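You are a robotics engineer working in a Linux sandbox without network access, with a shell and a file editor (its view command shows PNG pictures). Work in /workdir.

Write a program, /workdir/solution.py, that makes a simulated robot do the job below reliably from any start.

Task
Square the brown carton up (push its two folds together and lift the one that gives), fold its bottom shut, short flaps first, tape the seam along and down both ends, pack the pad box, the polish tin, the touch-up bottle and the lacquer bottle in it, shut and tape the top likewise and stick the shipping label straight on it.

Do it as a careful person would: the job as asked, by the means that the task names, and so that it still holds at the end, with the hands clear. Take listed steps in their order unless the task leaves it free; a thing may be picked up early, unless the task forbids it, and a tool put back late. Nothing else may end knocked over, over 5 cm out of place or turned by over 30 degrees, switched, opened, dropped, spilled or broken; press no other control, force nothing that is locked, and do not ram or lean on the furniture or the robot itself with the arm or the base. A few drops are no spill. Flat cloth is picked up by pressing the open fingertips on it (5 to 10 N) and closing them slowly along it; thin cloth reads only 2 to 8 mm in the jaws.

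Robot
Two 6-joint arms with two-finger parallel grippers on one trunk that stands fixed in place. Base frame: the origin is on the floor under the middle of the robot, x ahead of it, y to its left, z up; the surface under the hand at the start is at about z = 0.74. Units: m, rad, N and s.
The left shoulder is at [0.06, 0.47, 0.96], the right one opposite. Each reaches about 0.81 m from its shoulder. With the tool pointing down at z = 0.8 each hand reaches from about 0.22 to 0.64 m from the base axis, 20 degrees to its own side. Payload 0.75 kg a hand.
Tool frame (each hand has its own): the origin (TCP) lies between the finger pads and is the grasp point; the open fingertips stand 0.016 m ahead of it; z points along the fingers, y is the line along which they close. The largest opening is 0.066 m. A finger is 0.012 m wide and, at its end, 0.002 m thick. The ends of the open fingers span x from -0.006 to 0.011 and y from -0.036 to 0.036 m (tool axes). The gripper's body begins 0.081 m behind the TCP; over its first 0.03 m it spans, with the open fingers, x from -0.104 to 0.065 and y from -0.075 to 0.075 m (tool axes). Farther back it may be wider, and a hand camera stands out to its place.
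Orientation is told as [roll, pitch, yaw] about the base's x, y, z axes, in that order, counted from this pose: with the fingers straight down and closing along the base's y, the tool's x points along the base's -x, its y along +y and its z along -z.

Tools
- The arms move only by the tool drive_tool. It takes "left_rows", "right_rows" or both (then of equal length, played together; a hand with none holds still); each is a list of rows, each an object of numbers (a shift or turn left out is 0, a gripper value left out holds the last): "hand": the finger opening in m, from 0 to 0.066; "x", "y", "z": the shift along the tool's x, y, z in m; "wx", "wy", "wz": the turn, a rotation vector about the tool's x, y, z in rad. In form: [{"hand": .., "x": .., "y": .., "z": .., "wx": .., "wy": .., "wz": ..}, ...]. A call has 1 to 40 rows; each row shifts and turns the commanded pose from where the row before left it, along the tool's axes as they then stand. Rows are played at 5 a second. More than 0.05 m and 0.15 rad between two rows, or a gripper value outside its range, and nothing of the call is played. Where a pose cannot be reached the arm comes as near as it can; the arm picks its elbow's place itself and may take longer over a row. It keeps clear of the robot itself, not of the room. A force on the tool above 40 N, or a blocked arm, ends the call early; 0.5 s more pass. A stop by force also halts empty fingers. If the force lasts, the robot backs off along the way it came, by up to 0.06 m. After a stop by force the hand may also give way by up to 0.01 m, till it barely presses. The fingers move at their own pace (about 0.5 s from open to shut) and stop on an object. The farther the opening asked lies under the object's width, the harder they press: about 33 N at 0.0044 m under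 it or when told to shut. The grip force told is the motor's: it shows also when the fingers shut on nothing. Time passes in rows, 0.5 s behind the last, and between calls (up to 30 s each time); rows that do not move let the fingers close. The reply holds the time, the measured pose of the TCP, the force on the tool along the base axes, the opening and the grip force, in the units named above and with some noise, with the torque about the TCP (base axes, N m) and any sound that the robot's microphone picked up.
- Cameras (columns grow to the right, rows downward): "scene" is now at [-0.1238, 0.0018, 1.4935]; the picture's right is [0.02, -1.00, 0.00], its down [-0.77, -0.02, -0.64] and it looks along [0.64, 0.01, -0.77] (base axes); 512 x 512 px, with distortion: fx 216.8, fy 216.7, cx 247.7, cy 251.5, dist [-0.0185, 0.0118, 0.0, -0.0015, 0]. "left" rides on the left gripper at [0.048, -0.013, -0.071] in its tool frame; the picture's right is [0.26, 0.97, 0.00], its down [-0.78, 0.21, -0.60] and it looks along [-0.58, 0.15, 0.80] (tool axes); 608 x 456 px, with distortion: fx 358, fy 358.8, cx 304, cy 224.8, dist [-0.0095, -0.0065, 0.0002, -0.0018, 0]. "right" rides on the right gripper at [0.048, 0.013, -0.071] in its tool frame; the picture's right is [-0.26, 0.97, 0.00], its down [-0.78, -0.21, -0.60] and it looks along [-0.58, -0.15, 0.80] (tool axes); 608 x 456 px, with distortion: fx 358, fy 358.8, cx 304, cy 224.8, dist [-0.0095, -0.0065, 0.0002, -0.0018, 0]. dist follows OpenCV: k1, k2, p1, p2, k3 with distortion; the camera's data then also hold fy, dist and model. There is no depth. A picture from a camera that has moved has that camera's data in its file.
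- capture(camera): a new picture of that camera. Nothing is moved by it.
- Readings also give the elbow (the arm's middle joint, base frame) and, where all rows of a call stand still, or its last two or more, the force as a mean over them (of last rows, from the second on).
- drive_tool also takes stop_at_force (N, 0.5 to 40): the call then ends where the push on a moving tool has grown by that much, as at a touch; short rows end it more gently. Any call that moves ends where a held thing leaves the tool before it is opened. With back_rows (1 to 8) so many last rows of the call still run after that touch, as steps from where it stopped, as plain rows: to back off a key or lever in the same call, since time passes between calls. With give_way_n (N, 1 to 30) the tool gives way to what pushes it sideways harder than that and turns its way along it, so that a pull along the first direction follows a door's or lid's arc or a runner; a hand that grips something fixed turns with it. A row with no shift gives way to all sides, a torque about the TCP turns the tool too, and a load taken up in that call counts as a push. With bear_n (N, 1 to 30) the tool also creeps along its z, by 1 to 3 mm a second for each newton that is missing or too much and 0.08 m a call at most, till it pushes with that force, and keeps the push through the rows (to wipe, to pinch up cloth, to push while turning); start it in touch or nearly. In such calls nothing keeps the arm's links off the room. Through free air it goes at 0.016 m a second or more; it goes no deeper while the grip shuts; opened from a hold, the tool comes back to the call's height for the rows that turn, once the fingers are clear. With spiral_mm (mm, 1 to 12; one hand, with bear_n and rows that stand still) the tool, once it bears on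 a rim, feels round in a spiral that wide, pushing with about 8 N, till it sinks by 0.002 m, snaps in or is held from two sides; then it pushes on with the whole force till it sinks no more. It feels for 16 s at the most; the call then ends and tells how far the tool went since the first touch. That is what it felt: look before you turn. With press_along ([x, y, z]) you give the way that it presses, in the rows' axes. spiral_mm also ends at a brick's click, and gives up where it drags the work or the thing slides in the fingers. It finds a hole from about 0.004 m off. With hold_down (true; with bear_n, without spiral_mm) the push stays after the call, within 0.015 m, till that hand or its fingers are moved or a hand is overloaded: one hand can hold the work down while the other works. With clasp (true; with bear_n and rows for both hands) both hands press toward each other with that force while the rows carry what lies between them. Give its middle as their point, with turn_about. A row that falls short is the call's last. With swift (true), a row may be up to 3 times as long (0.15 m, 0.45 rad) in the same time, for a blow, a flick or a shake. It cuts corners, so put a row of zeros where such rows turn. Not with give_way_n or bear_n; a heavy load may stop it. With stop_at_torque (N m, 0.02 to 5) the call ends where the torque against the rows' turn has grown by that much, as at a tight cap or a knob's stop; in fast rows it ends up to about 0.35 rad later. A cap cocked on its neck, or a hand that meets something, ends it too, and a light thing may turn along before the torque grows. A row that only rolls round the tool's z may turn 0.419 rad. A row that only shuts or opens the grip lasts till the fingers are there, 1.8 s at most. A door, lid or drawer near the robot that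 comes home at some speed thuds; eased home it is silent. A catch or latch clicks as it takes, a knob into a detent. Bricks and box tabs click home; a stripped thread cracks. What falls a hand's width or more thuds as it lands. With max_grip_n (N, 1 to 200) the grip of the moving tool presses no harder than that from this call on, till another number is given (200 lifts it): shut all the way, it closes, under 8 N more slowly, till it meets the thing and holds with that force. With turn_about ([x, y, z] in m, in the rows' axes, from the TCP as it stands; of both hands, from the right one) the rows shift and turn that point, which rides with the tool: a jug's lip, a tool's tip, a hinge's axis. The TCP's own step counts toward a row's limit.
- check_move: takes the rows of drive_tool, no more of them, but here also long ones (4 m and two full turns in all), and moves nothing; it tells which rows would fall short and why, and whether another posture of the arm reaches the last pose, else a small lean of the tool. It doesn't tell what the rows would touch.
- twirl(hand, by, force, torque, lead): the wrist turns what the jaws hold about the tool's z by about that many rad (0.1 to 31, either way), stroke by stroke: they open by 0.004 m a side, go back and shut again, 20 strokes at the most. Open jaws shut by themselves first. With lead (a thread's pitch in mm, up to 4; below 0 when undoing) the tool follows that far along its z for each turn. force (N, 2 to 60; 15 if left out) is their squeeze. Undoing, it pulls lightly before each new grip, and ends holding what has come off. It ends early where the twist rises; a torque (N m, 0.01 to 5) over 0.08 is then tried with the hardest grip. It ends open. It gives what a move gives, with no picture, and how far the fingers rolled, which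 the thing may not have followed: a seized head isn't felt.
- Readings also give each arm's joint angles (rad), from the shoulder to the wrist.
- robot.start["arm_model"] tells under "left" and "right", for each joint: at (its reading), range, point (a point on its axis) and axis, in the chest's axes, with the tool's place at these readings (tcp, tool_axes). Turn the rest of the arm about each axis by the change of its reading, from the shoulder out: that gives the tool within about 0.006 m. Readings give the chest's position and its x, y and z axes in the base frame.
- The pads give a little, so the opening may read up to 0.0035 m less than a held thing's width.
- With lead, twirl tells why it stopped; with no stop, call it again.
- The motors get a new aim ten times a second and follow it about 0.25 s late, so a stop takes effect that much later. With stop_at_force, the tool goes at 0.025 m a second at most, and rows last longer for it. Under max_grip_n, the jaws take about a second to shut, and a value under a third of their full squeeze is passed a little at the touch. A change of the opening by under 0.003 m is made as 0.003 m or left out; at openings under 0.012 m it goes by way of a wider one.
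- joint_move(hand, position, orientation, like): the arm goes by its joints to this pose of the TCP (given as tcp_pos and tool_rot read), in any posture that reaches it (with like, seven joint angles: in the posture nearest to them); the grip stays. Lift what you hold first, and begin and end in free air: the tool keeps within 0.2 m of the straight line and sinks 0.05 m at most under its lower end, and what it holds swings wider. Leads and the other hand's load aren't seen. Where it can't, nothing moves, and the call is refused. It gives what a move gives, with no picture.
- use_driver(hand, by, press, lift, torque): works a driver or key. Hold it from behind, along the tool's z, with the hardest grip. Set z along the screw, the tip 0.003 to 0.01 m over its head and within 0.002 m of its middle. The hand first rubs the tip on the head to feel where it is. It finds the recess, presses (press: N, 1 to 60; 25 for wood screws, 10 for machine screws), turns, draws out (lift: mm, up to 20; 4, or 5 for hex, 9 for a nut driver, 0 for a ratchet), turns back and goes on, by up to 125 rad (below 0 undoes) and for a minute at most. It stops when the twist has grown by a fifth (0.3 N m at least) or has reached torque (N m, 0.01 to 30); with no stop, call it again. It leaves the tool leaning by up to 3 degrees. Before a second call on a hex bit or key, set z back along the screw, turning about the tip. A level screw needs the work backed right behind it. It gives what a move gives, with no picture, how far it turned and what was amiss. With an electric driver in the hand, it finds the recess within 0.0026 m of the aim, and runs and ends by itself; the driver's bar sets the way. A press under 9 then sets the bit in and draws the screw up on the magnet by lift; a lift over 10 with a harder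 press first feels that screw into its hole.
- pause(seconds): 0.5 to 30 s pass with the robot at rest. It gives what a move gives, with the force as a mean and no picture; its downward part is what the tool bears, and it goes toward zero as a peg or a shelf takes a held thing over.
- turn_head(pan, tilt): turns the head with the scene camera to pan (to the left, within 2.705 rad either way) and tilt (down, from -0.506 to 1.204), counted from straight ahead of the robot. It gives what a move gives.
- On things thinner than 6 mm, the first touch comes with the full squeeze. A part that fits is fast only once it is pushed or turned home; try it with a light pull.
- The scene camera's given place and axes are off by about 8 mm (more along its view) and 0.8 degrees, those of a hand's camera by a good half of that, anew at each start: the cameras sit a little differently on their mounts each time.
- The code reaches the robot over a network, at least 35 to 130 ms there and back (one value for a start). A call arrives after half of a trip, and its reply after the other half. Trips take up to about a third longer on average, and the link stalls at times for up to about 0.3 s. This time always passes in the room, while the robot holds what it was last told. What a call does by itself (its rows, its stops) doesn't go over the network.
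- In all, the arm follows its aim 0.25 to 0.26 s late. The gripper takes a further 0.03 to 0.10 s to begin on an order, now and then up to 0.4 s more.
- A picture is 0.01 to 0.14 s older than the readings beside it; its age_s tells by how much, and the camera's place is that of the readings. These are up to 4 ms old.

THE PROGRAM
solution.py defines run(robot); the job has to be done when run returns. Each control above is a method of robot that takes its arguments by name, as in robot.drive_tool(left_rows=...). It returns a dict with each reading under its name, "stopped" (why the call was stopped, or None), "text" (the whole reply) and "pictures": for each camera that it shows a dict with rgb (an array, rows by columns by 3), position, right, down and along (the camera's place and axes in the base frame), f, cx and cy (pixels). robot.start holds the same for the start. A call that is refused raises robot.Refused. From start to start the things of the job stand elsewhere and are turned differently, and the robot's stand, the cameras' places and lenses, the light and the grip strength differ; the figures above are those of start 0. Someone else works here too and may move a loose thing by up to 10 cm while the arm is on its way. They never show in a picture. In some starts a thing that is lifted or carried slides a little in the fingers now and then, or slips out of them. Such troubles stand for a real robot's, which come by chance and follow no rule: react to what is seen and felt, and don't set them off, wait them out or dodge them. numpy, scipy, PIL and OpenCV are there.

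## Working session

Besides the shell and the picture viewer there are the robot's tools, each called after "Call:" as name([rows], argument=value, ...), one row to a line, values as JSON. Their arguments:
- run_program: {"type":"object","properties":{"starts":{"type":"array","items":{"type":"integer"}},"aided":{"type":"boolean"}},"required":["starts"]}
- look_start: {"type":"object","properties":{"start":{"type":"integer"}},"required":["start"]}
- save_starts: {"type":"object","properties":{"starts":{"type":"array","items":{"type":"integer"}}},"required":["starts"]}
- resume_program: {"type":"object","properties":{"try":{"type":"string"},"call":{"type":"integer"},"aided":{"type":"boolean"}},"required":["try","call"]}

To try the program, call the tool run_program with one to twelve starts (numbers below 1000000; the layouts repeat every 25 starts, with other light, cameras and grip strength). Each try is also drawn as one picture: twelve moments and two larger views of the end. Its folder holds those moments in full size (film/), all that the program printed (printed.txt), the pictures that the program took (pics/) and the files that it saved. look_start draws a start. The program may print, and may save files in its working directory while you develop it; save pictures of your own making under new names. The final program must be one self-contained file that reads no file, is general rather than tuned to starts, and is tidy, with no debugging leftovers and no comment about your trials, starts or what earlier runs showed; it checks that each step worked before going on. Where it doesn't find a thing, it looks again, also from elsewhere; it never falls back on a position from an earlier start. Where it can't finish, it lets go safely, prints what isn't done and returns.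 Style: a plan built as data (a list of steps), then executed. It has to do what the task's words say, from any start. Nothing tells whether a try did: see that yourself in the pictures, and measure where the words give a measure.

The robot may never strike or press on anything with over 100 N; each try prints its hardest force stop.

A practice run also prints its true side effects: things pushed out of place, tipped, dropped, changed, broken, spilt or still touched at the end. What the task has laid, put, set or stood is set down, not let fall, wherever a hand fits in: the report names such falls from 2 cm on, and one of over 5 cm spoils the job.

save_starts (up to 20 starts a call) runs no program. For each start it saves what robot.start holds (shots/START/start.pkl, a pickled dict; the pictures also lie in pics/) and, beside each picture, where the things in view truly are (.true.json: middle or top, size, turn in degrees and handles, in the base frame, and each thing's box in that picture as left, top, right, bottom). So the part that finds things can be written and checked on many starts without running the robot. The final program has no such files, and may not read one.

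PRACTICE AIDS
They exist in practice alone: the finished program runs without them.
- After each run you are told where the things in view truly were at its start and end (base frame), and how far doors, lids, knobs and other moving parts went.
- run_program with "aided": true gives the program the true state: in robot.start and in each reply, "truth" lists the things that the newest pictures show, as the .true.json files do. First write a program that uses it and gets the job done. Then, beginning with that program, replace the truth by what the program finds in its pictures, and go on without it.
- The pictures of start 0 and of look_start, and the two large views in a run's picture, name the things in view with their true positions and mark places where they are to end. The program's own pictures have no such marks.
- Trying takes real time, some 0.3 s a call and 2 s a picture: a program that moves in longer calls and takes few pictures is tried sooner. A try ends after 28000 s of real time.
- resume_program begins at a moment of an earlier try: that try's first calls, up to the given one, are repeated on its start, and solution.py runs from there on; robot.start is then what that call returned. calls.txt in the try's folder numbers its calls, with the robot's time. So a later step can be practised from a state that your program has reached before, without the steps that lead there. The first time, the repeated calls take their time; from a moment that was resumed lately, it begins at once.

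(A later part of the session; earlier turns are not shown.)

Call:
run_program(starts=[136,137,138,139,140,141,142,143,144,145,146,147], aided=false)

```text
start 136: the program ran to its end; ended at 1786 s after 927 calls; force stops 0; side effects: none; picture: runs/108_start136/film.png
truly, at the start (base frame, m): pad box middle [0.567, -0.039, 0.754], turned 166.0 degrees; brown carton inside top [0.318, 0.045, 0.813], turned -90.0 degrees; polish tin middle [0.637, -0.178, 0.753], turned 14.0 degrees; touch-up bottle middle [0.448, -0.248, 0.777], turned 166.0 degrees; lacquer bottle middle [0.532, -0.292, 0.777], turned -30.0 degrees; shipping label middle [0.576, 0.14, 0.815], turned -90.0 degrees; brown carton left wall middle [0.363, 0.075, 0.748], turned to 2.0 degrees (shut 90.0, open 0.0); brown carton left bottom flap middle [0.281, 0.075, 0.748], turned to 0.0 degrees (shut 90.0, open 0.0); brown carton front bottom flap middle [0.277, 0.045, 0.742], turned to 0.0 degrees (shut 90.0, open 0.0); brown carton left top flap middle [0.445, 0.075, 0.748], turned to 0.0 degrees (shut 90.0, open 0.0); brown carton front top flap middle [0.449, 0.045, 0.742], turned to 0.0 degrees (shut 90.0, open 0.0); red tape gun middle [0.407, 0.284, 0.769], turned 2.0 degrees; brown carton back wall middle [0.363, -0.095, 0.751], turned to 178.0 degrees (shut 90.0, open 0.0); brown carton back bottom flap middle [0.277, -0.095, 0.751], turned to 0.0 degrees (shut 90.0, open 0.0); brown carton back top flap middle [0.449, -0.095, 0.751], turned to 0.0 degrees (shut 90.0, open 0.0); label feeder middle [0.614, 0.14, 0.777], turned -90.0 degrees
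truly, at the end (base frame, m): brown carton middle [0.442, -0.125, 0.792], turned -92.0 degrees; shipping label middle [0.391, -0.124, 0.845], turned 178.0 degrees; brown carton right top flap middle [0.367, -0.19, 0.839], turned to 90.0 degrees (shut 90.0, open 0.0); brown carton right wall middle [0.366, -0.226, 0.792], turned to 88.2 degrees (shut 90.0, open 0.0); red tape gun middle [0.407, 0.283, 0.769], turned 1.0 degrees; brown carton back top flap middle [0.334, -0.125, 0.843], turned to 90.3 degrees (shut 90.0, open 0.0); brown carton front top flap middle [0.406, -0.124, 0.843], turned to 90.3 degrees (shut 90.0, open 0.0); brown carton back wall middle [0.298, -0.124, 0.792], turned to 91.8 degrees (shut 90.0, open 0.0); brown carton left top flap middle [0.373, -0.058, 0.839], turned to 90.0 degrees (shut 90.0, open 0.0)
truly, parts that move: brown carton left wall turns from 90 (shut) to 0 (open) degrees: 2 at the start, 2 to 135 on the way, 88.2 at the end; brown carton left bottom flap turns from 90 (shut) to 0 (open) degrees: 0 at the start, 0 to 148 on the way, 89.7 at the end; brown carton front bottom flap turns from 90 (shut) to 0 (open) degrees: 0 at the start, -48.5 to 90.3 on the way, 90 at the end; brown carton left top flap turns from 90 (shut) to 0 (open) degrees: 0 at the start, 0 to 148.5 on the way, 90 at the end; brown carton front top flap turns from 90 (shut) to 0 (open) degrees: 0 at the start, -81 to 90.4 on the way, 90.3 at the end; brown carton back wall turns from 90 (shut) to 0 (open) degrees: 178 at the start, 45 to 178 on the way, 91.8 at the end; brown carton back bottom flap turns from 90 (shut) to 0 (open) degrees: 0 at the start, -48.6 to 90.4 on the way, 90 at the end; brown carton back top flap turns from 90 (shut) to 0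 (open) degrees: 0 at the start, -84.2 to 90.3 on the way, 90.3 at the end
Trying to pack the polish tin: the fingers missed the polish tin.
The carton is packed, taped and labelled.

start 137: the program ran to its end; ended at 1762 s after 860 calls; force stops 0; side effects: none; picture: runs/108_start137/film.png
truly, at the start (base frame, m): brown carton middle [0.331, 0.038, 0.742], turned -86.0 degrees; pad box middle [0.559, -0.085, 0.754], turned 87.0 degrees; brown carton inside top [0.286, 0.036, 0.813], turned -86.0 degrees; polish tin middle [0.44, -0.283, 0.753], turned 48.0 degrees; touch-up bottle middle [0.603, -0.197, 0.777], turned -90.0 degrees; lacquer bottle middle [0.538, -0.289, 0.777], turned -31.0 degrees; shipping label middle [0.618, 0.186, 0.815], turned -90.0 degrees; brown carton right top flap middle [0.424, -0.126, 0.744], turned to -0.0 degrees (shut 90.0, open 0.0); brown carton back wall middle [0.34, -0.101, 0.751], turned to 178.0 degrees (shut 90.0, open 0.0); brown carton back top flap middle [0.426, -0.096, 0.751], turned to 0.0 degrees (shut 90.0, open 0.0); brown carton back bottom flap middle [0.253, -0.107, 0.751], turned to 0.0 degrees (shut 90.0, open 0.0); brown carton left bottom flap middle [0.247, 0.063, 0.748], turned to 0.0 degrees (shut 90.0, open 0.0); brown carton left wall middle [0.329, 0.068, 0.748], turned to 2.0 degrees (shut 90.0, open 0.0); brown carton front bottom flap middle [0.245, 0.033, 0.742], turned to 0.0 degrees (shut 90.0, open 0.0); brown carton left top flap middle [0.411, 0.074, 0.748], turned to 0.0 degrees (shut 90.0, open 0.0); brown carton front top flap middle [0.417, 0.044, 0.742], turned to 0.0 degrees (shut 90.0, open 0.0)
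truly, at the end (base frame, m): brown carton middle [0.44, -0.069, 0.792], turned -92.0 degrees; shipping label middle [0.388, -0.069, 0.845], turned 178.0 degrees; red tape gun middle [0.427, 0.302, 0.769], turned 3.0 degrees; brown carton right top flap middle [0.365, -0.136, 0.839], turned to 90.1 degrees (shut 90.0, open 0.0); brown carton right wall middle [0.365, -0.172, 0.792], turned to 87.5 degrees (shut 90.0, open 0.0); brown carton back top flap middle [0.332, -0.072, 0.843], turned to 90.2 degrees (shut 90.0, open 0.0); brown carton front top flap middle [0.405, -0.068, 0.843], turned to 90.3 degrees (shut 90.0, open 0.0); brown carton back wall middle [0.296, -0.071, 0.792], turned to 92.5 degrees (shut 90.0, open 0.0)
truly, parts that move: brown carton right top flap turns from 90 (shut) to 0 (open) degrees: -0 at the start, -0 to 149 on the way, 90.1 at the end; brown carton back wall turns from 90 (shut) to 0 (open) degrees: 178 at the start, 45 to 178 on the way, 92.5 at the end; brown carton back top flap turns from 90 (shut) to 0 (open) degrees: 0 at the start, -85.2 to 90.3 on the way, 90.2 at the end; brown carton back bottom flap turns from 90 (shut) to 0 (open) degrees: 0 at the start, -46.8 to 90.4 on the way, 90 at the end; brown carton left bottom flap turns from 90 (shut) to 0 (open) degrees: 0 at the start, 0 to 148.8 on the way, 89.7 at the end; brown carton left wall turns from 90 (shut) to 0 (open) degrees: 2 at the start, 2 to 135 on the way, 87.5 at the end; brown carton front bottom flap turns from 90 (shut) to 0 (open) degrees: 0 at the start, -47.3 to 90.3 on the way, 90 at the end; brown carton left top flap turns from 90 (shut) to 0 (open) degrees: 0 at the start, 0 to 148.5 on the way, 90 at the end
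The carton is packed, taped and labelled.

start 138: the program ran to its end; ended at 1834 s after 906 calls; force stops 0; side effects: none; picture: runs/108_start138/film.png
truly, at the start (base frame, m): brown carton middle [0.382, 0.224, 0.742], turned -93.0 degrees; pad box middle [0.365, -0.251, 0.754], turned 100.0 degrees; brown carton inside top [0.337, 0.227, 0.813], turned -93.0 degrees; polish tin middle [0.429, -0.125, 0.753], turned -12.0 degrees; touch-up bottle middle [0.549, 0.131, 0.777], turned -47.0 degrees; lacquer bottle middle [0.581, -0.073, 0.777], turned 48.0 degrees; shipping label middle [0.569, 0.239, 0.815], turned -88.0 degrees; brown carton right wall middle [0.374, 0.054, 0.744], turned to 2.0 degrees (shut 90.0, open 0.0); brown carton back wall middle [0.375, 0.085, 0.751], turned to 178.0 degrees (shut 90.0, open 0.0); brown carton back bottom flap middle [0.289, 0.089, 0.751], turned to 0.0 degrees (shut 90.0, open 0.0); brown carton right top flap middle [0.456, 0.05, 0.744], turned to -0.0 degrees (shut 90.0, open 0.0); brown carton back top flap middle [0.461, 0.08, 0.751], turned to 0.0 degrees (shut 90.0, open 0.0); red tape gun middle [0.465, 0.423, 0.769], turned 3.0 degrees; brown carton left wall middle [0.383, 0.254, 0.748], turned to 2.0 degrees (shut 90.0, open 0.0); brown carton left top flap middle [0.466, 0.25, 0.748], turned to 0.0 degrees (shut 90.0, open 0.0); brown carton left bottom flap middle [0.301, 0.258, 0.748], turned to 0.0 degrees (shut 90.0, open 0.0)
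truly, at the end (base frame, m): brown carton middle [0.434, -0.067, 0.792], turned -92.0 degrees; shipping label middle [0.382, -0.062, 0.845], turned 179.0 degrees; red tape gun middle [0.466, 0.421, 0.769], turned 2.0 degrees; brown carton right top flap middle [0.358, -0.133, 0.839], turned to 90.0 degrees (shut 90.0, open 0.0); brown carton right wall middle [0.358, -0.169, 0.792], turned to 87.6 degrees (shut 90.0, open 0.0); brown carton back top flap middle [0.326, -0.069, 0.843], turned to 90.3 degrees (shut 90.0, open 0.0); brown carton front top flap middle [0.398, -0.066, 0.843], turned to 90.3 degrees (shut 90.0, open 0.0); brown carton back wall middle [0.29, -0.067, 0.792], turned to 92.4 degrees (shut 90.0, open 0.0)
truly, parts that move: brown carton right wall turns from 90 (shut) to 0 (open) degrees: 2 at the start, 2 to 135 on the way, 87.6 at the end; brown carton back wall turns from 90 (shut) to 0 (open) degrees: 178 at the start, 45 to 178 on the way, 92.4 at the end; brown carton back bottom flap turns from 90 (shut) to 0 (open) degrees: 0 at the start, -51.1 to 90.4 on the way, 90 at the end; brown carton right top flap turns from 90 (shut) to 0 (open) degrees: -0 at the start, -0 to 147 on the way, 90 at the end; brown carton back top flap turns from 90 (shut) to 0 (open) degrees: 0 at the start, -84.4 to 90.3 on the way, 90.3 at the end; brown carton left wall turns from 90 (shut) to 0 (open) degrees: 2 at the start, 2 to 135 on the way, 87.6 at the end; brown carton left top flap turns from 90 (shut) to 0 (open) degrees: 0 at the start, 0 to 148.7 on the way, 90 at the end; brown carton left bottom flap turns from 90 (shut) to 0 (open) degrees: 0 at the start, 0 to 148.9 on the way, 89.7 at the end
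The carton is packed, taped and labelled.

start 139: the program ran to its end; ended at 1753 s after 907 calls; force stops 0; side effects: none; picture: runs/108_start139/film.png
truly, at the start (base frame, m): brown carton middle [0.363, 0.095, 0.742], turned -90.0 degrees; pad box middle [0.493, -0.342, 0.754], turned 94.0 degrees; brown carton inside top [0.318, 0.095, 0.813], turned -90.0 degrees; polish tin middle [0.573, -0.108, 0.753], turned 43.0 degrees; touch-up bottle middle [0.609, -0.276, 0.777], turned -2.0 degrees; lacquer bottle middle [0.422, -0.246, 0.777], turned 0.0 degrees; shipping label middle [0.576, 0.19, 0.815], turned -90.0 degrees; brown carton left wall middle [0.363, 0.125, 0.748], turned to 2.0 degrees (shut 90.0, open 0.0); brown carton left bottom flap middle [0.281, 0.125, 0.748], turned to 0.0 degrees (shut 90.0, open 0.0); brown carton front bottom flap middle [0.277, 0.095, 0.742], turned to 0.0 degrees (shut 90.0, open 0.0); brown carton left top flap middle [0.445, 0.125, 0.748], turned to 0.0 degrees (shut 90.0, open 0.0); brown carton front top flap middle [0.449, 0.095, 0.742], turned to 0.0 degrees (shut 90.0, open 0.0); brown carton back wall middle [0.363, -0.045, 0.751], turned to 178.0 degrees (shut 90.0, open 0.0); brown carton back bottom flap middle [0.277, -0.045, 0.751], turned to 0.0 degrees (shut 90.0, open 0.0); red tape gun middle [0.406, 0.334, 0.769], turned 2.0 degrees; brown carton back top flap middle [0.449, -0.045, 0.751], turned to 0.0 degrees (shut 90.0, open 0.0)
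truly, at the end (base frame, m): brown carton middle [0.438, -0.07, 0.792], turned -92.0 degrees; shipping label middle [0.388, -0.07, 0.845], turned 178.0 degrees; red tape gun middle [0.411, 0.335, 0.769], turned 1.0 degrees; brown carton right top flap middle [0.362, -0.136, 0.839], turned to 90.0 degrees (shut 90.0, open 0.0); brown carton right wall middle [0.362, -0.171, 0.792], turned to 87.7 degrees (shut 90.0, open 0.0); brown carton back top flap middle [0.33, -0.071, 0.843], turned to 90.2 degrees (shut 90.0, open 0.0); brown carton front top flap middle [0.402, -0.068, 0.843], turned to 90.3 degrees (shut 90.0, open 0.0); brown carton back wall middle [0.294, -0.07, 0.792], turned to 92.3 degrees (shut 90.0, open 0.0)
truly, parts that move: brown carton left wall turns from 90 (shut) to 0 (open) degrees: 2 at the start, 2 to 135 on the way, 87.7 at the end; brown carton left bottom flap turns from 90 (shut) to 0 (open) degrees: 0 at the start, 0 to 149.1 on the way, 89.7 at the end; brown carton front bottom flap turns from 90 (shut) to 0 (open) degrees: 0 at the start, -47.8 to 90.3 on the way, 90 at the end; brown carton left top flap turns from 90 (shut) to 0 (open) degrees: 0 at the start, 0 to 148.4 on the way, 90 at the end; brown carton front top flap turns from 90 (shut) to 0 (open) degrees: 0 at the start, -79.1 to 90.4 on the way, 90.3 at the end; brown carton back wall turns from 90 (shut) to 0 (open) degrees: 178 at the start, 45 to 178 on the way, 92.3 at the end; brown carton back bottom flap turns from 90 (shut) to 0 (open) degrees: 0 at the start, -49.6 to 90.4 on the way, 90 at the end; brown carton back top flap turns from 90 (shut) to 0 (open) degrees: 0 at the start, -84.8 to 90.3 on the way, 90.2 at the end
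Trying to set the goods aside: the polish tin is not where it was.
The carton is packed, taped and labelled.

start 140: the program ran to its end; ended at 1785 s after 878 calls; force stops 0; side effects: none; picture: runs/108_start140/film.png
truly, at the start (base frame, m): brown carton middle [0.413, 0.122, 0.742], turned -91.0 degrees; pad box middle [0.618, -0.121, 0.754], turned -173.0 degrees; brown carton inside top [0.368, 0.123, 0.813], turned -91.0 degrees; polish tin middle [0.655, -0.19, 0.753], turned 7.0 degrees; touch-up bottle middle [0.573, 0.024, 0.777], turned -15.0 degrees; lacquer bottle middle [0.484, -0.183, 0.777], turned 155.0 degrees; shipping label middle [0.626, 0.24, 0.815], turned -90.0 degrees; brown carton left bottom flap middle [0.331, 0.154, 0.748], turned to 0.0 degrees (shut 90.0, open 0.0); brown carton left wall middle [0.413, 0.153, 0.748], turned to 2.0 degrees (shut 90.0, open 0.0); brown carton front bottom flap middle [0.326, 0.124, 0.742], turned to 0.0 degrees (shut 90.0, open 0.0); brown carton left top flap middle [0.496, 0.152, 0.748], turned to 0.0 degrees (shut 90.0, open 0.0); brown carton front top flap middle [0.499, 0.121, 0.742], turned to 0.0 degrees (shut 90.0, open 0.0); red tape gun middle [0.457, 0.384, 0.769], turned 2.0 degrees; brown carton back bottom flap middle [0.325, -0.016, 0.751], turned to 0.0 degrees (shut 90.0, open 0.0); brown carton back wall middle [0.411, -0.017, 0.751], turned to 178.0 degrees (shut 90.0, open 0.0); brown carton back top flap middle [0.497, -0.018, 0.751], turned to 0.0 degrees (shut 90.0, open 0.0)
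truly, at the end (base frame, m): brown carton middle [0.442, -0.067, 0.792], turned -90.0 degrees; shipping label middle [0.387, -0.068, 0.845], turned 179.0 degrees; red tape gun middle [0.458, 0.384, 0.769], turned 1.0 degrees; brown carton right top flap middle [0.37, -0.133, 0.839], turned to 90.3 degrees (shut 90.0, open 0.0); brown carton right wall middle [0.37, -0.169, 0.792], turned to 89.5 degrees (shut 90.0, open 0.0); brown carton back top flap middle [0.334, -0.067, 0.843], turned to 90.3 degrees (shut 90.0, open 0.0); brown carton front top flap middle [0.407, -0.067, 0.843], turned to 90.3 degrees (shut 90.0, open 0.0); brown carton back wall middle [0.299, -0.067, 0.792], turned to 90.5 degrees (shut 90.0, open 0.0)
truly, parts that move: brown carton left bottom flap turns from 90 (shut) to 0 (open) degrees: 0 at the start, 0 to 149.4 on the way, 89.7 at the end; brown carton left wall turns from 90 (shut) to 0 (open) degrees: 2 at the start, 2 to 134.6 on the way, 89.5 at the end; brown carton front bottom flap turns from 90 (shut) to 0 (open) degrees: 0 at the start, -48.4 to 90.4 on the way, 90 at the end; brown carton left top flap turns from 90 (shut) to 0 (open) degrees: 0 at the start, 0 to 148.9 on the way, 90.2 at the end; brown carton front top flap turns from 90 (shut) to 0 (open) degrees: 0 at the start, -76.9 to 90.4 on the way, 90.3 at the end; brown carton back bottom flap turns from 90 (shut) to 0 (open) degrees: 0 at the start, -50.1 to 90.4 on the way, 90 at the end; brown carton back wall turns from 90 (shut) to 0 (open) degrees: 178 at the start, 45.4 to 178 on the way, 90.5 at the end; brown carton back top flap turns from 90 (shut) to 0 (open) degrees: 0 at the start, -85.1 to 90.4 on the way, 90.3 at the end
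The carton is packed, taped and labelled.

start 141: the program ran to its end; ended at 2064 s after 1030 calls; force stops 1, the hardest at 40 N; side effects: none; picture: runs/108_start141/film.png
truly, at the start (base frame, m): brown carton middle [0.363, 0.195, 0.742], turned -90.0 degrees; pad box middle [0.533, -0.127, 0.754], turned -103.0 degrees; brown carton inside top [0.318, 0.195, 0.813], turned -90.0 degrees; polish tin middle [0.664, 0.154, 0.753], turned 105.0 degrees; touch-up bottle middle [0.617, -0.08, 0.777], turned 116.0 degrees; lacquer bottle middle [0.557, 0.029, 0.777], turned 126.0 degrees; shipping label middle [0.576, 0.29, 0.815], turned -90.0 degrees; brown carton left wall middle [0.363, 0.225, 0.748], turned to 2.0 degrees (shut 90.0, open 0.0); brown carton left bottom flap middle [0.28, 0.225, 0.748], turned to 0.0 degrees (shut 90.0, open 0.0); brown carton front bottom flap middle [0.277, 0.195, 0.742], turned to 0.0 degrees (shut 90.0, open 0.0); brown carton left top flap middle [0.445, 0.225, 0.748], turned to 0.0 degrees (shut 90.0, open 0.0); brown carton front top flap middle [0.449, 0.195, 0.742], turned to 0.0 degrees (shut 90.0, open 0.0); brown carton back wall middle [0.363, 0.055, 0.751], turned to 178.0 degrees (shut 90.0, open 0.0); brown carton back bottom flap middle [0.277, 0.055, 0.751], turned to 0.0 degrees (shut 90.0, open 0.0); red tape gun middle [0.406, 0.434, 0.769], turned 2.0 degrees; brown carton back top flap middle [0.449, 0.055, 0.751], turned to 0.0 degrees (shut 90.0, open 0.0)
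truly, at the end (base frame, m): brown carton middle [0.434, -0.066, 0.792], turned -89.0 degrees; shipping label middle [0.383, -0.066, 0.845], turned -179.0 degrees; red tape gun middle [0.412, 0.433, 0.769], turned 1.0 degrees; brown carton right top flap middle [0.363, -0.134, 0.839], turned to 90.5 degrees (shut 90.0, open 0.0); brown carton right wall middle [0.364, -0.17, 0.792], turned to 89.0 degrees (shut 90.0, open 0.0); brown carton back top flap middle [0.327, -0.07, 0.843], turned to 90.2 degrees (shut 90.0, open 0.0); brown carton front top flap middle [0.399, -0.066, 0.843], turned to 90.3 degrees (shut 90.0, open 0.0); brown carton back wall middle [0.291, -0.07, 0.792], turned to 91.0 degrees (shut 90.0, open 0.0)
truly, parts that move: brown carton left wall turns from 90 (shut) to 0 (open) degrees: 2 at the start, 2 to 135 on the way, 89 at the end; brown carton left bottom flap turns from 90 (shut) to 0 (open) degrees: 0 at the start, 0 to 148.8 on the way, 89.7 at the end; brown carton front bottom flap turns from 90 (shut) to 0 (open) degrees: 0 at the start, -46.3 to 90.4 on the way, 90 at the end; brown carton left top flap turns from 90 (shut) to 0 (open) degrees: 0 at the start, 0 to 148.8 on the way, 90.3 at the end; brown carton front top flap turns from 90 (shut) to 0 (open) degrees: 0 at the start, -74.1 to 90.4 on the way, 90.3 at the end; brown carton back wall turns from 90 (shut) to 0 (open) degrees: 178 at the start, 45 to 178 on the way, 91 at the end; brown carton back bottom flap turns from 90 (shut) to 0 (open) degrees: 0 at the start, -47.5 to 90.4 on the way, 90 at the end; brown carton back top flap turns from 90 (shut) to 0 (open) degrees: 0 at the start, -83.2 to 90.4 on the way, 90.2 at the end
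Trying to square the carton up: stopped in row 6 (left hand): the force on the tool passed its limit at 40 N (the readings are from after the stop); the commanded pose is now the measured one.
Trying to pack the pad box: stopped in row 5 (right hand): the held thing left the tool; the commanded pose is now the measured one.
Trying to pack the pad box: the fingers missed the pad box.
The carton is packed, taped and labelled.

start 142: the program ran to its end; ended at 1963 s after 970 calls; force stops 0; side effects: none; picture: runs/108_start142/film.png
truly, at the start (base frame, m): brown carton middle [0.363, 0.145, 0.742], turned -90.0 degrees; pad box middle [0.615, 0.037, 0.754], turned -83.0 degrees; brown carton inside top [0.318, 0.145, 0.813], turned -90.0 degrees; polish tin middle [0.463, -0.139, 0.753], turned 115.0 degrees; touch-up bottle middle [0.607, -0.197, 0.777], turned 51.0 degrees; lacquer bottle middle [0.525, 0.122, 0.777], turned -103.0 degrees; shipping label middle [0.576, 0.24, 0.815], turned -90.0 degrees; brown carton back wall middle [0.363, 0.005, 0.751], turned to 178.0 degrees (shut 90.0, open 0.0); brown carton back bottom flap middle [0.277, 0.005, 0.751], turned to 0.0 degrees (shut 90.0, open 0.0); brown carton back top flap middle [0.449, 0.005, 0.751], turned to 0.0 degrees (shut 90.0, open 0.0); brown carton front bottom flap middle [0.277, 0.145, 0.742], turned to 0.0 degrees (shut 90.0, open 0.0); red tape gun middle [0.407, 0.384, 0.769], turned 2.0 degrees; brown carton front top flap middle [0.449, 0.145, 0.742], turned to 0.0 degrees (shut 90.0, open 0.0); brown carton left wall middle [0.363, 0.175, 0.748], turned to 2.0 degrees (shut 90.0, open 0.0); brown carton left bottom flap middle [0.281, 0.175, 0.748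], turned to 0.0 degrees (shut 90.0, open 0.0); brown carton left top flap middle [0.445, 0.175, 0.748], turned to 0.0 degrees (shut 90.0, open 0.0)
truly, at the end (base frame, m): brown carton middle [0.435, -0.064, 0.792], turned -91.0 degrees; shipping label middle [0.386, -0.065, 0.845], turned 179.0 degrees; red tape gun middle [0.409, 0.383, 0.769], turned 2.0 degrees; brown carton right top flap middle [0.361, -0.131, 0.839], turned to 90.0 degrees (shut 90.0, open 0.0); brown carton right wall middle [0.362, -0.166, 0.792], turned to 88.1 degrees (shut 90.0, open 0.0); brown carton back top flap middle [0.327, -0.066, 0.843], turned to 90.3 degrees (shut 90.0, open 0.0); brown carton front top flap middle [0.4, -0.063, 0.843], turned to 90.3 degrees (shut 90.0, open 0.0); brown carton back wall middle [0.292, -0.065, 0.792], turned to 91.9 degrees (shut 90.0, open 0.0)
truly, parts that move: brown carton back wall turns from 90 (shut) to 0 (open) degrees: 178 at the start, 45 to 178 on the way, 91.9 at the end; brown carton back bottom flap turns from 90 (shut) to 0 (open) degrees: 0 at the start, -51.1 to 90.4 on the way, 90 at the end; brown carton back top flap turns from 90 (shut) to 0 (open) degrees: 0 at the start, -83 to 90.3 on the way, 90.3 at the end; brown carton front bottom flap turns from 90 (shut) to 0 (open) degrees: 0 at the start, -48.6 to 90.3 on the way, 90 at the end; brown carton front top flap turns from 90 (shut) to 0 (open) degrees: 0 at the start, -86 to 90.4 on the way, 90.3 at the end; brown carton left wall turns from 90 (shut) to 0 (open) degrees: 2 at the start, 2 to 135 on the way, 88.1 at the end; brown carton left bottom flap turns from 90 (shut) to 0 (open) degrees: 0 at the start, 0 to 149 on the way, 89.7 at the end; brown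 carton left top flap turns from 90 (shut) to 0 (open) degrees: 0 at the start, 0 to 148.5 on the way, 90 at the end
Trying to pack the pad box: stopped in row 6 (right hand): the held thing left the tool; the commanded pose is now the measured one.
The carton is packed, taped and labelled.

start 143: the program ran to its end; ended at 1752 s after 880 calls; force stops 0; side effects: none; picture: runs/108_start143/film.png
truly, at the start (base frame, m): pad box middle [0.356, -0.308, 0.754], turned -85.0 degrees; brown carton inside top [0.258, 0.025, 0.813], turned -77.0 degrees; polish tin middle [0.538, -0.149, 0.753], turned 80.0 degrees; touch-up bottle middle [0.459, -0.227, 0.777], turned 57.0 degrees; lacquer bottle middle [0.53, -0.315, 0.777], turned 167.0 degrees; shipping label middle [0.514, 0.107, 0.815], turned -50.0 degrees; brown carton left top flap middle [0.375, 0.083, 0.748], turned to 0.0 degrees (shut 90.0, open 0.0); brown carton left wall middle [0.295, 0.064, 0.748], turned to 2.0 degrees (shut 90.0, open 0.0); brown carton front top flap middle [0.386, 0.054, 0.742], turned to 0.0 degrees (shut 90.0, open 0.0); brown carton left bottom flap middle [0.214, 0.045, 0.748], turned to 0.0 degrees (shut 90.0, open 0.0); brown carton back wall middle [0.333, -0.102, 0.751], turned to 178.0 degrees (shut 90.0, open 0.0); brown carton back bottom flap middle [0.249, -0.121, 0.751], turned to 0.0 degrees (shut 90.0, open 0.0); brown carton front bottom flap middle [0.217, 0.015, 0.742], turned to 0.0 degrees (shut 90.0, open 0.0); brown carton right top flap middle [0.421, -0.112, 0.744], turned to -0.0 degrees (shut 90.0, open 0.0); brown carton back top flap middle [0.418, -0.082, 0.751], turned to 0.0 degrees (shut 90.0, open 0.0); label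 feeder middle [0.543, 0.131, 0.777], turned -50.0 degrees
truly, at the end (base frame, m): brown carton middle [0.431, -0.146, 0.792], turned -91.0 degrees; shipping label middle [0.38, -0.148, 0.845], turned 180.0 degrees; brown carton right top flap middle [0.357, -0.212, 0.839], turned to 90.8 degrees (shut 90.0, open 0.0); brown carton right wall middle [0.357, -0.248, 0.792], turned to 88.9 degrees (shut 90.0, open 0.0); brown carton back top flap middle [0.323, -0.147, 0.843], turned to 90.3 degrees (shut 90.0, open 0.0); red tape gun middle [0.462, 0.33, 0.769], turned 7.0 degrees; brown carton front top flap middle [0.395, -0.146, 0.843], turned to 90.4 degrees (shut 90.0, open 0.0); brown carton back wall middle [0.287, -0.146, 0.792], turned to 91.1 degrees (shut 90.0, open 0.0); brown carton left top flap middle [0.36, -0.08, 0.838], turned to 91.3 degrees (shut 90.0, open 0.0)
truly, parts that move: brown carton left top flap turns from 90 (shut) to 0 (open) degrees: 0 at the start, 0 to 148.8 on the way, 91.3 at the end; brown carton left wall turns from 90 (shut) to 0 (open) degrees: 2 at the start, 2 to 135 on the way, 88.9 at the end; brown carton front top flap turns from 90 (shut) to 0 (open) degrees: 0 at the start, -75.5 to 90.5 on the way, 90.4 at the end; brown carton left bottom flap turns from 90 (shut) to 0 (open) degrees: 0 at the start, 0 to 149.2 on the way, 89.7 at the end; brown carton back wall turns from 90 (shut) to 0 (open) degrees: 178 at the start, 45 to 178 on the way, 91.1 at the end; brown carton back bottom flap turns from 90 (shut) to 0 (open) degrees: 0 at the start, -47.3 to 90.4 on the way, 90 at the end; brown carton front bottom flap turns from 90 (shut) to 0 (open) degrees: 0 at the start, -52.5 to 90.4 on the way, 90 at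 the end; brown carton right top flap turns from 90 (shut) to 0 (open) degrees: -0 at the start, -0 to 149.4 on the way, 90.8 at the end
The carton is packed, taped and labelled.

start 144: the program ran to its end; ended at 1859 s after 915 calls; force stops 0; side effects: none; picture: runs/108_start144/film.png
truly, at the start (base frame, m): brown carton middle [0.412, 0.171, 0.742], turned -104.0 degrees; pad box middle [0.531, -0.108, 0.754], turned 66.0 degrees; brown carton inside top [0.369, 0.182, 0.813], turned -104.0 degrees; polish tin middle [0.602, -0.242, 0.753], turned 9.0 degrees; touch-up bottle middle [0.604, 0.163, 0.777], turned 23.0 degrees; lacquer bottle middle [0.601, -0.127, 0.777], turned -151.0 degrees; shipping label middle [0.644, 0.273, 0.815], turned -83.0 degrees; brown carton left bottom flap middle [0.34, 0.22, 0.748], turned to 0.0 degrees (shut 90.0, open 0.0); brown carton left wall middle [0.42, 0.2, 0.748], turned to 2.0 degrees (shut 90.0, open 0.0); red tape gun middle [0.441, 0.413, 0.769], turned 6.0 degrees; brown carton front bottom flap middle [0.329, 0.192, 0.742], turned to 0.0 degrees (shut 90.0, open 0.0); brown carton left top flap middle [0.5, 0.181, 0.748], turned to 0.0 degrees (shut 90.0, open 0.0); brown carton front top flap middle [0.496, 0.15, 0.742], turned to 0.0 degrees (shut 90.0, open 0.0); brown carton back bottom flap middle [0.295, 0.056, 0.751], turned to 0.0 degrees (shut 90.0, open 0.0); brown carton back wall middle [0.379, 0.035, 0.751], turned to 178.0 degrees (shut 90.0, open 0.0); label feeder middle [0.682, 0.277, 0.777], turned -83.0 degrees
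truly, at the end (base frame, m): brown carton middle [0.438, -0.064, 0.792], turned -90.0 degrees; shipping label middle [0.385, -0.059, 0.845], turned -180.0 degrees; red tape gun middle [0.446, 0.414, 0.769], turned 6.0 degrees; brown carton right top flap middle [0.365, -0.13, 0.839], turned to 90.2 degrees (shut 90.0, open 0.0); brown carton right wall middle [0.365, -0.166, 0.792], turned to 89.7 degrees (shut 90.0, open 0.0); brown carton back top flap middle [0.33, -0.064, 0.843], turned to 90.3 degrees (shut 90.0, open 0.0); brown carton front top flap middle [0.402, -0.064, 0.843], turned to 90.3 degrees (shut 90.0, open 0.0); brown carton back wall middle [0.294, -0.064, 0.792], turned to 90.3 degrees (shut 90.0, open 0.0)
truly, parts that move: brown carton left bottom flap turns from 90 (shut) to 0 (open) degrees: 0 at the start, 0 to 148.8 on the way, 89.7 at the end; brown carton left wall turns from 90 (shut) to 0 (open) degrees: 2 at the start, 2 to 135 on the way, 89.7 at the end; brown carton front bottom flap turns from 90 (shut) to 0 (open) degrees: 0 at the start, -51 to 90.3 on the way, 90 at the end; brown carton left top flap turns from 90 (shut) to 0 (open) degrees: 0 at the start, 0 to 148.7 on the way, 90.1 at the end; brown carton front top flap turns from 90 (shut) to 0 (open) degrees: 0 at the start, -76 to 90.4 on the way, 90.3 at the end; brown carton back bottom flap turns from 90 (shut) to 0 (open) degrees: 0 at the start, -47.2 to 90.4 on the way, 90 at the end; brown carton back wall turns from 90 (shut) to 0 (open) degrees: 178 at the start, 45 to 178 on the way, 90.3 at the end; brown carton back top flap turns from 90 (shut) to 0 (open) degrees: 0 at the start, -86.9 to 90.4 on the way, 90.3 at the end
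The carton is packed, taped and labelled.

start 145: the program ran to its end; ended at 1856 s after 941 calls; force stops 0; side effects: none; picture: runs/108_start145/film.png
truly, at the start (base frame, m): pad box middle [0.548, -0.103, 0.754], turned -172.0 degrees; brown carton inside top [0.305, 0.078, 0.813], turned -105.0 degrees; polish tin middle [0.479, -0.303, 0.753], turned 114.0 degrees; touch-up bottle middle [0.511, 0.033, 0.777], turned 138.0 degrees; lacquer bottle middle [0.511, -0.182, 0.777], turned -91.0 degrees; shipping label middle [0.55, 0.231, 0.815], turned -91.0 degrees; brown carton left wall middle [0.355, 0.096, 0.748], turned to 2.0 degrees (shut 90.0, open 0.0); brown carton left top flap middle [0.435, 0.075, 0.748], turned to 0.0 degrees (shut 90.0, open 0.0); brown carton left bottom flap middle [0.276, 0.117, 0.748], turned to 0.0 degrees (shut 90.0, open 0.0); brown carton back wall middle [0.312, -0.069, 0.751], turned to 178.0 degrees (shut 90.0, open 0.0); brown carton front top flap middle [0.431, 0.045, 0.742], turned to 0.0 degrees (shut 90.0, open 0.0); brown carton back top flap middle [0.396, -0.091, 0.751], turned to 0.0 degrees (shut 90.0, open 0.0); brown carton front bottom flap middle [0.264, 0.088, 0.742], turned to 0.0 degrees (shut 90.0, open 0.0); label feeder middle [0.588, 0.23, 0.777], turned -91.0 degrees; brown carton back bottom flap middle [0.229, -0.047, 0.751], turned to 0.0 degrees (shut 90.0, open 0.0); red tape gun middle [0.431, 0.381, 0.769], turned -1.0 degrees
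truly, at the end (base frame, m): brown carton middle [0.44, -0.067, 0.792], turned -93.0 degrees; shipping label middle [0.386, -0.067, 0.845], turned 177.0 degrees; red tape gun middle [0.434, 0.379, 0.769], turned -2.0 degrees; brown carton right top flap middle [0.364, -0.132, 0.839], turned to 90.2 degrees (shut 90.0, open 0.0); brown carton right wall middle [0.363, -0.168, 0.792], turned to 87.7 degrees (shut 90.0, open 0.0); brown carton back top flap middle [0.332, -0.067, 0.843], turned to 90.3 degrees (shut 90.0, open 0.0); brown carton front top flap middle [0.405, -0.065, 0.843], turned to 90.3 degrees (shut 90.0, open 0.0); brown carton back wall middle [0.297, -0.065, 0.792], turned to 92.3 degrees (shut 90.0, open 0.0); label feeder middle [0.588, 0.23, 0.777], turned -91.0 degrees
truly, parts that move: brown carton left wall turns from 90 (shut) to 0 (open) degrees: 2 at the start, 2 to 135 on the way, 87.7 at the end; brown carton left top flap turns from 90 (shut) to 0 (open) degrees: 0 at the start, 0 to 148.3 on the way, 90 at the end; brown carton left bottom flap turns from 90 (shut) to 0 (open) degrees: 0 at the start, 0 to 148.8 on the way, 89.7 at the end; brown carton back wall turns from 90 (shut) to 0 (open) degrees: 178 at the start, 45 to 178 on the way, 92.3 at the end; brown carton front top flap turns from 90 (shut) to 0 (open) degrees: 0 at the start, -69.3 to 90.4 on the way, 90.3 at the end; brown carton back top flap turns from 90 (shut) to 0 (open) degrees: 0 at the start, -83.2 to 90.3 on the way, 90.3 at the end; brown carton front bottom flap turns from 90 (shut) to 0 (open) degrees: 0 at the start, -46.2 to 90.3 on the way, 90 at the end; brown carton back bottom flap turns from 90 (shut) to 0 (open) degrees: 0 at the start,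 -47.6 to 90.4 on the way, 90 at the end
Trying to square the carton up: the fold does not give.
Trying to square the carton up: the fold does not give.
The carton is packed, taped and labelled.

start 146: the program ran to its end; ended at 1770 s after 893 calls; force stops 0; side effects: none; picture: runs/108_start146/film.png
truly, at the start (base frame, m): pad box middle [0.331, -0.162, 0.754], turned 88.0 degrees; brown carton inside top [0.286, 0.135, 0.813], turned -61.0 degrees; polish tin middle [0.447, -0.301, 0.753], turned 80.0 degrees; touch-up bottle middle [0.513, -0.298, 0.777], turned 173.0 degrees; lacquer bottle middle [0.594, 0.05, 0.777], turned 121.0 degrees; shipping label middle [0.571, 0.223, 0.815], turned -82.0 degrees; brown carton left top flap middle [0.383, 0.223, 0.748], turned to 0.0 degrees (shut 90.0, open 0.0); brown carton front top flap middle [0.4, 0.199, 0.742], turned to 0.0 degrees (shut 90.0, open 0.0); brown carton left wall middle [0.31, 0.183, 0.748], turned to 2.0 degrees (shut 90.0, open 0.0); red tape gun middle [0.412, 0.388, 0.769], turned 5.0 degrees; brown carton back top flap middle [0.468, 0.076, 0.751], turned to 0.0 degrees (shut 90.0, open 0.0); brown carton left bottom flap middle [0.238, 0.144, 0.748], turned to 0.0 degrees (shut 90.0, open 0.0); brown carton front bottom flap middle [0.249, 0.115, 0.742], turned to 0.0 degrees (shut 90.0, open 0.0); label feeder middle [0.609, 0.228, 0.777], turned -82.0 degrees; brown carton back wall middle [0.392, 0.034, 0.751], turned to 178.0 degrees (shut 90.0, open 0.0); brown carton back bottom flap middle [0.317, -0.007, 0.751], turned to 0.0 degrees (shut 90.0, open 0.0)
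truly, at the end (base frame, m): brown carton middle [0.438, -0.076, 0.792], turned -91.0 degrees; shipping label middle [0.39, -0.075, 0.845], turned 179.0 degrees; red tape gun middle [0.415, 0.387, 0.769], turned 4.0 degrees; brown carton right top flap middle [0.364, -0.142, 0.839], turned to 90.3 degrees (shut 90.0, open 0.0); brown carton right wall middle [0.364, -0.178, 0.792], turned to 88.7 degrees (shut 90.0, open 0.0); brown carton back top flap middle [0.33, -0.076, 0.843], turned to 90.3 degrees (shut 90.0, open 0.0); brown carton front top flap middle [0.403, -0.075, 0.843], turned to 90.4 degrees (shut 90.0, open 0.0); brown carton back wall middle [0.295, -0.076, 0.792], turned to 91.3 degrees (shut 90.0, open 0.0)
truly, parts that move: brown carton left top flap turns from 90 (shut) to 0 (open) degrees: 0 at the start, 0 to 149.1 on the way, 90.4 at the end; brown carton front top flap turns from 90 (shut) to 0 (open) degrees: 0 at the start, -85.1 to 90.4 on the way, 90.4 at the end; brown carton left wall turns from 90 (shut) to 0 (open) degrees: 2 at the start, 2 to 135 on the way, 88.7 at the end; brown carton back top flap turns from 90 (shut) to 0 (open) degrees: 0 at the start, -85.1 to 90.4 on the way, 90.3 at the end; brown carton left bottom flap turns from 90 (shut) to 0 (open) degrees: 0 at the start, 0 to 149.6 on the way, 89.7 at the end; brown carton front bottom flap turns from 90 (shut) to 0 (open) degrees: 0 at the start, -49 to 90.4 on the way, 90 at the end; brown carton back wall turns from 90 (shut) to 0 (open) degrees: 178 at the start, 45 to 178 on the way, 91.3 at the end; brown carton back bottom flap turns from 90 (shut) to 0 (open) degrees: 0 at the start, -57.6 to 90.4 on the way, 90 at the end
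The carton is packed, taped and labelled.

start 147: the program ran to its end; ended at 1840 s after 913 calls; force stops 0; side effects: none; picture: runs/108_start147/film.png
truly, at the start (base frame, m): brown carton middle [0.363, 0.045, 0.742], turned -90.0 degrees; pad box middle [0.514, -0.321, 0.754], turned 171.0 degrees; brown carton inside top [0.318, 0.045, 0.813], turned -90.0 degrees; polish tin middle [0.651, -0.152, 0.753], turned -68.0 degrees; touch-up bottle middle [0.423, -0.222, 0.777], turned -90.0 degrees; lacquer bottle middle [0.536, -0.017, 0.777], turned 153.0 degrees; shipping label middle [0.576, 0.14, 0.815], turned -90.0 degrees; brown carton left wall middle [0.363, 0.075, 0.748], turned to 2.0 degrees (shut 90.0, open 0.0); brown carton left bottom flap middle [0.281, 0.075, 0.748], turned to 0.0 degrees (shut 90.0, open 0.0); brown carton front bottom flap middle [0.277, 0.045, 0.742], turned to 0.0 degrees (shut 90.0, open 0.0); brown carton left top flap middle [0.445, 0.075, 0.748], turned to 0.0 degrees (shut 90.0, open 0.0); brown carton back wall middle [0.363, -0.095, 0.751], turned to 178.0 degrees (shut 90.0, open 0.0); brown carton front top flap middle [0.449, 0.045, 0.742], turned to 0.0 degrees (shut 90.0, open 0.0); brown carton back bottom flap middle [0.277, -0.095, 0.751], turned to 0.0 degrees (shut 90.0, open 0.0); brown carton back top flap middle [0.449, -0.095, 0.751], turned to 0.0 degrees (shut 90.0, open 0.0); red tape gun middle [0.407, 0.284, 0.769], turned 2.0 degrees
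truly, at the end (base frame, m): brown carton middle [0.437, -0.119, 0.792], turned -91.0 degrees; shipping label middle [0.385, -0.122, 0.845], turned 179.0 degrees; brown carton right top flap middle [0.362, -0.187, 0.839], turned to 90.0 degrees (shut 90.0, open 0.0); brown carton right wall middle [0.362, -0.222, 0.792], turned to 87.6 degrees (shut 90.0, open 0.0); red tape gun middle [0.409, 0.282, 0.769], turned 2.0 degrees; brown carton back top flap middle [0.329, -0.122, 0.843], turned to 90.2 degrees (shut 90.0, open 0.0); brown carton front top flap middle [0.401, -0.118, 0.843], turned to 90.3 degrees (shut 90.0, open 0.0); brown carton back wall middle [0.293, -0.121, 0.792], turned to 92.4 degrees (shut 90.0, open 0.0); brown carton left top flap middle [0.368, -0.054, 0.839], turned to 90.0 degrees (shut 90.0, open 0.0)
truly, parts that move: brown carton left wall turns from 90 (shut) to 0 (open) degrees: 2 at the start, 2 to 135 on the way, 87.6 at the end; brown carton left bottom flap turns from 90 (shut) to 0 (open) degrees: 0 at the start, 0 to 147.9 on the way, 89.7 at the end; brown carton front bottom flap turns from 90 (shut) to 0 (open) degrees: 0 at the start, -49 to 90.3 on the way, 90 at the end; brown carton left top flap turns from 90 (shut) to 0 (open) degrees: 0 at the start, 0 to 148.1 on the way, 90 at the end; brown carton back wall turns from 90 (shut) to 0 (open) degrees: 178 at the start, 45 to 178 on the way, 92.4 at the end; brown carton front top flap turns from 90 (shut) to 0 (open) degrees: 0 at the start, -77.6 to 90.4 on the way, 90.3 at the end; brown carton back bottom flap turns from 90 (shut) to 0 (open) degrees: 0 at the start, -47.9 to 90.4 on the way, 90 at the end; brown carton back top flap turns from 90 (shut) to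 0 (open) degrees: 0 at the start, -83 to 90.3 on the way, 90.2 at the end
Trying to tape the top: stopped in row 7 (left hand): the held thing left the tool; the commanded pose is now the measured one.
The carton is packed, taped and labelled.
```

```bash
cd /workdir && export OMP_NUM_THREADS=1 OPENBLAS_NUM_THREADS=1; cmp solution.py runs/108_start147/solution.py && echo same; cat dev/tapes.py; python dev/tapes.py 108 136 137 138 139 140 141
```

```text
same
# sheet of the seam close-ups (bottom left/right, top left/right) and last label view of unaided tries: tapes.py RUN START...
import sys,glob,os,re
from PIL import Image,ImageDraw
run=sys.argv[1]; starts=sys.argv[2:]; W,H=300,225
sheet=Image.new('RGB',(5*W,H*len(starts)))
for r,s in enumerate(starts):
    d='/workdir/runs/%s_start%s/pics/'%(run,s)
    P={int(f.split('_')[0]):f for f in os.listdir(d) if f.endswith('png') and not f.startswith('000')}
    pairs=[n for n in sorted(P) if 'left' in P[n] and 'right' in P.get(n+1,'') and n-1 not in P and n>300]
    groups=[]
    for n in pairs:
        if groups and n-groups[-1][-1]<130: groups[-1].append(n)
        else: groups.append([n])
    print(s,groups)
    picks=[n+k for g in groups[:2] for n in [g[-1]] for k in (0,1)]; picks+=[None]*(4-len(picks))+[max(P)]
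    for c,n in enumerate(picks):
        if n is None: continue
        im=Image.open(d+P[n]).convert('RGB'); im=im.crop((104,60,504,360)) if c<4 else im.crop((104,60,504,360))
        im=im.resize((W,H),Image.LANCZOS); ImageDraw.Draw(im).text((3,3),'%s %s'%(s,P[n]),fill=(0,255,255)); sheet.paste(im,(c*W,r*H))
sheet.save('/tmp/m.png')
136 [[497], [892]]
137 [[483], [824]]
138 [[534], [873]]
139 [[518], [876]]
140 [[498], [840]]
141 [[558], [1000]]
```

View /tmp/m.png

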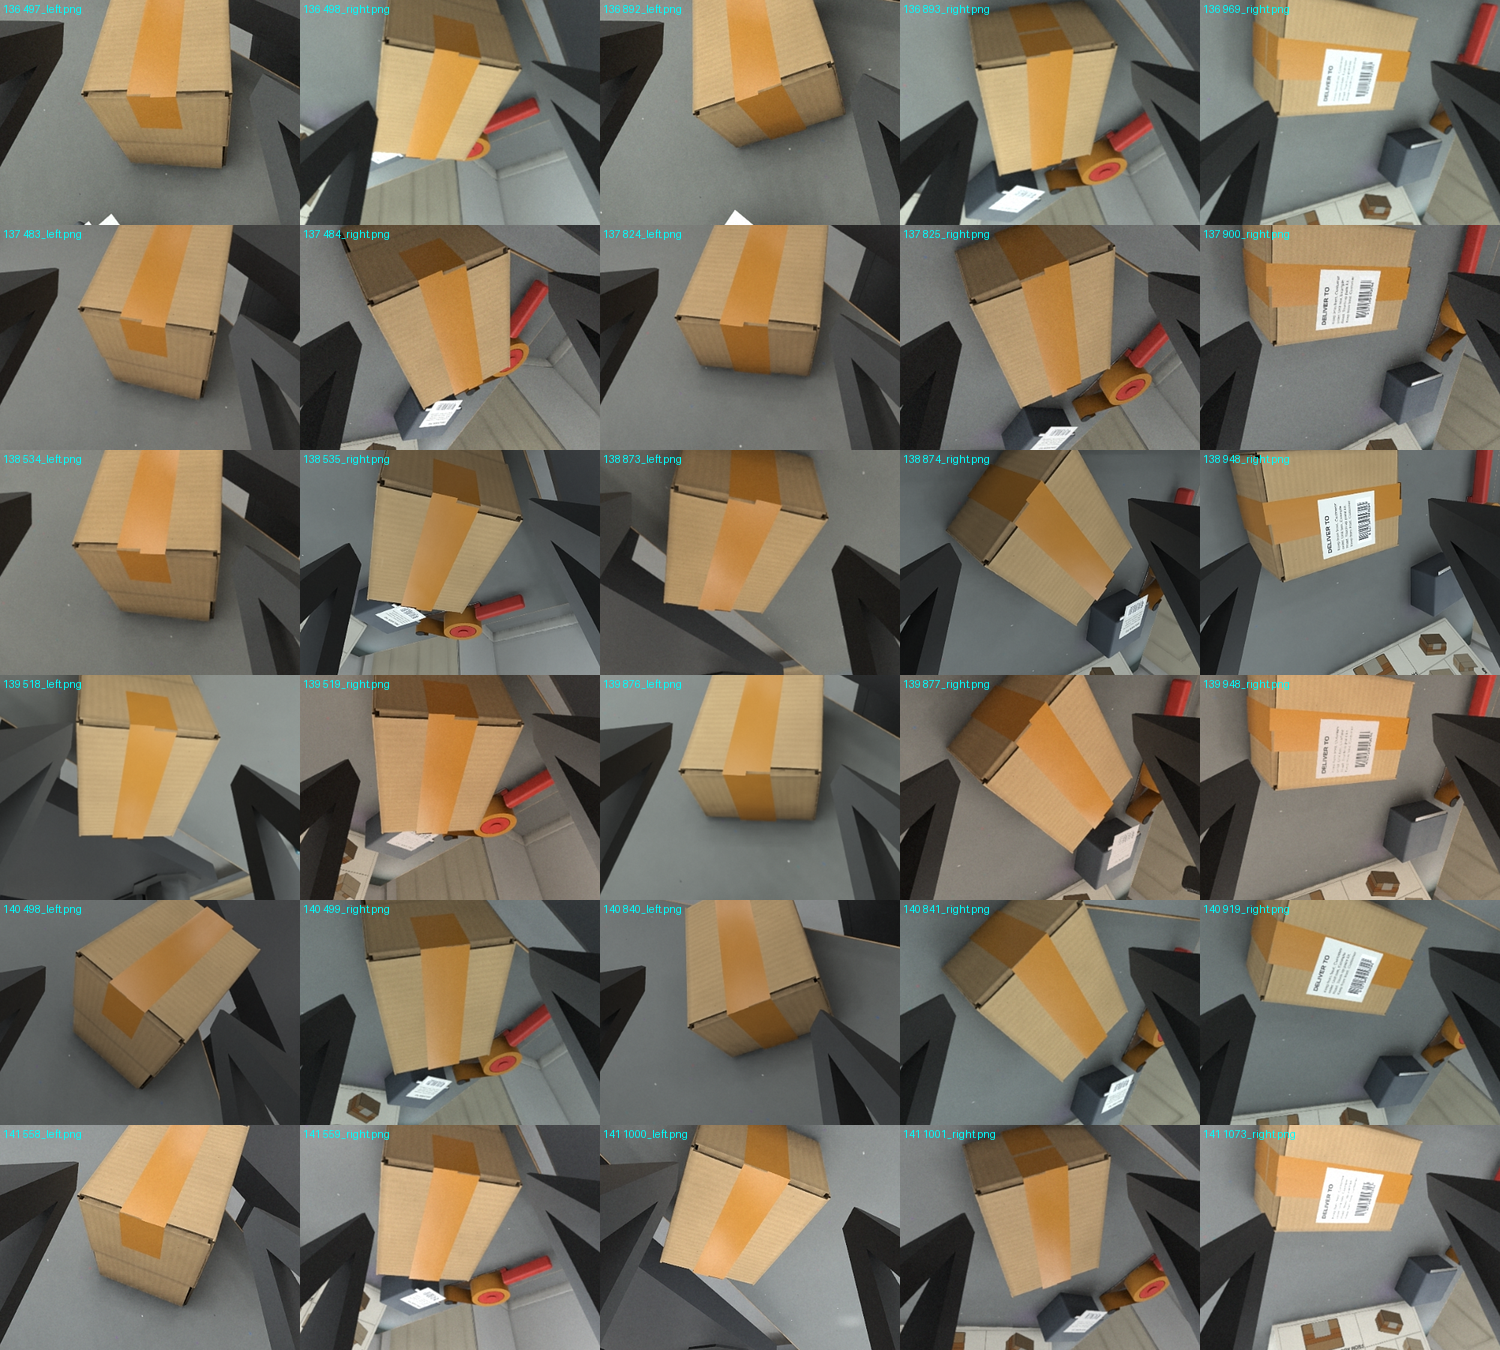

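```bash
cd /workdir; python dev/tapes.py 108 142 143 144 145 146 147
```

```text
142 [[551], [940]]
143 [[501], [847]]
144 [[533], [881]]
145 [[563], [912]]
146 [[516], [863]]
147 [[500], [882]]
```

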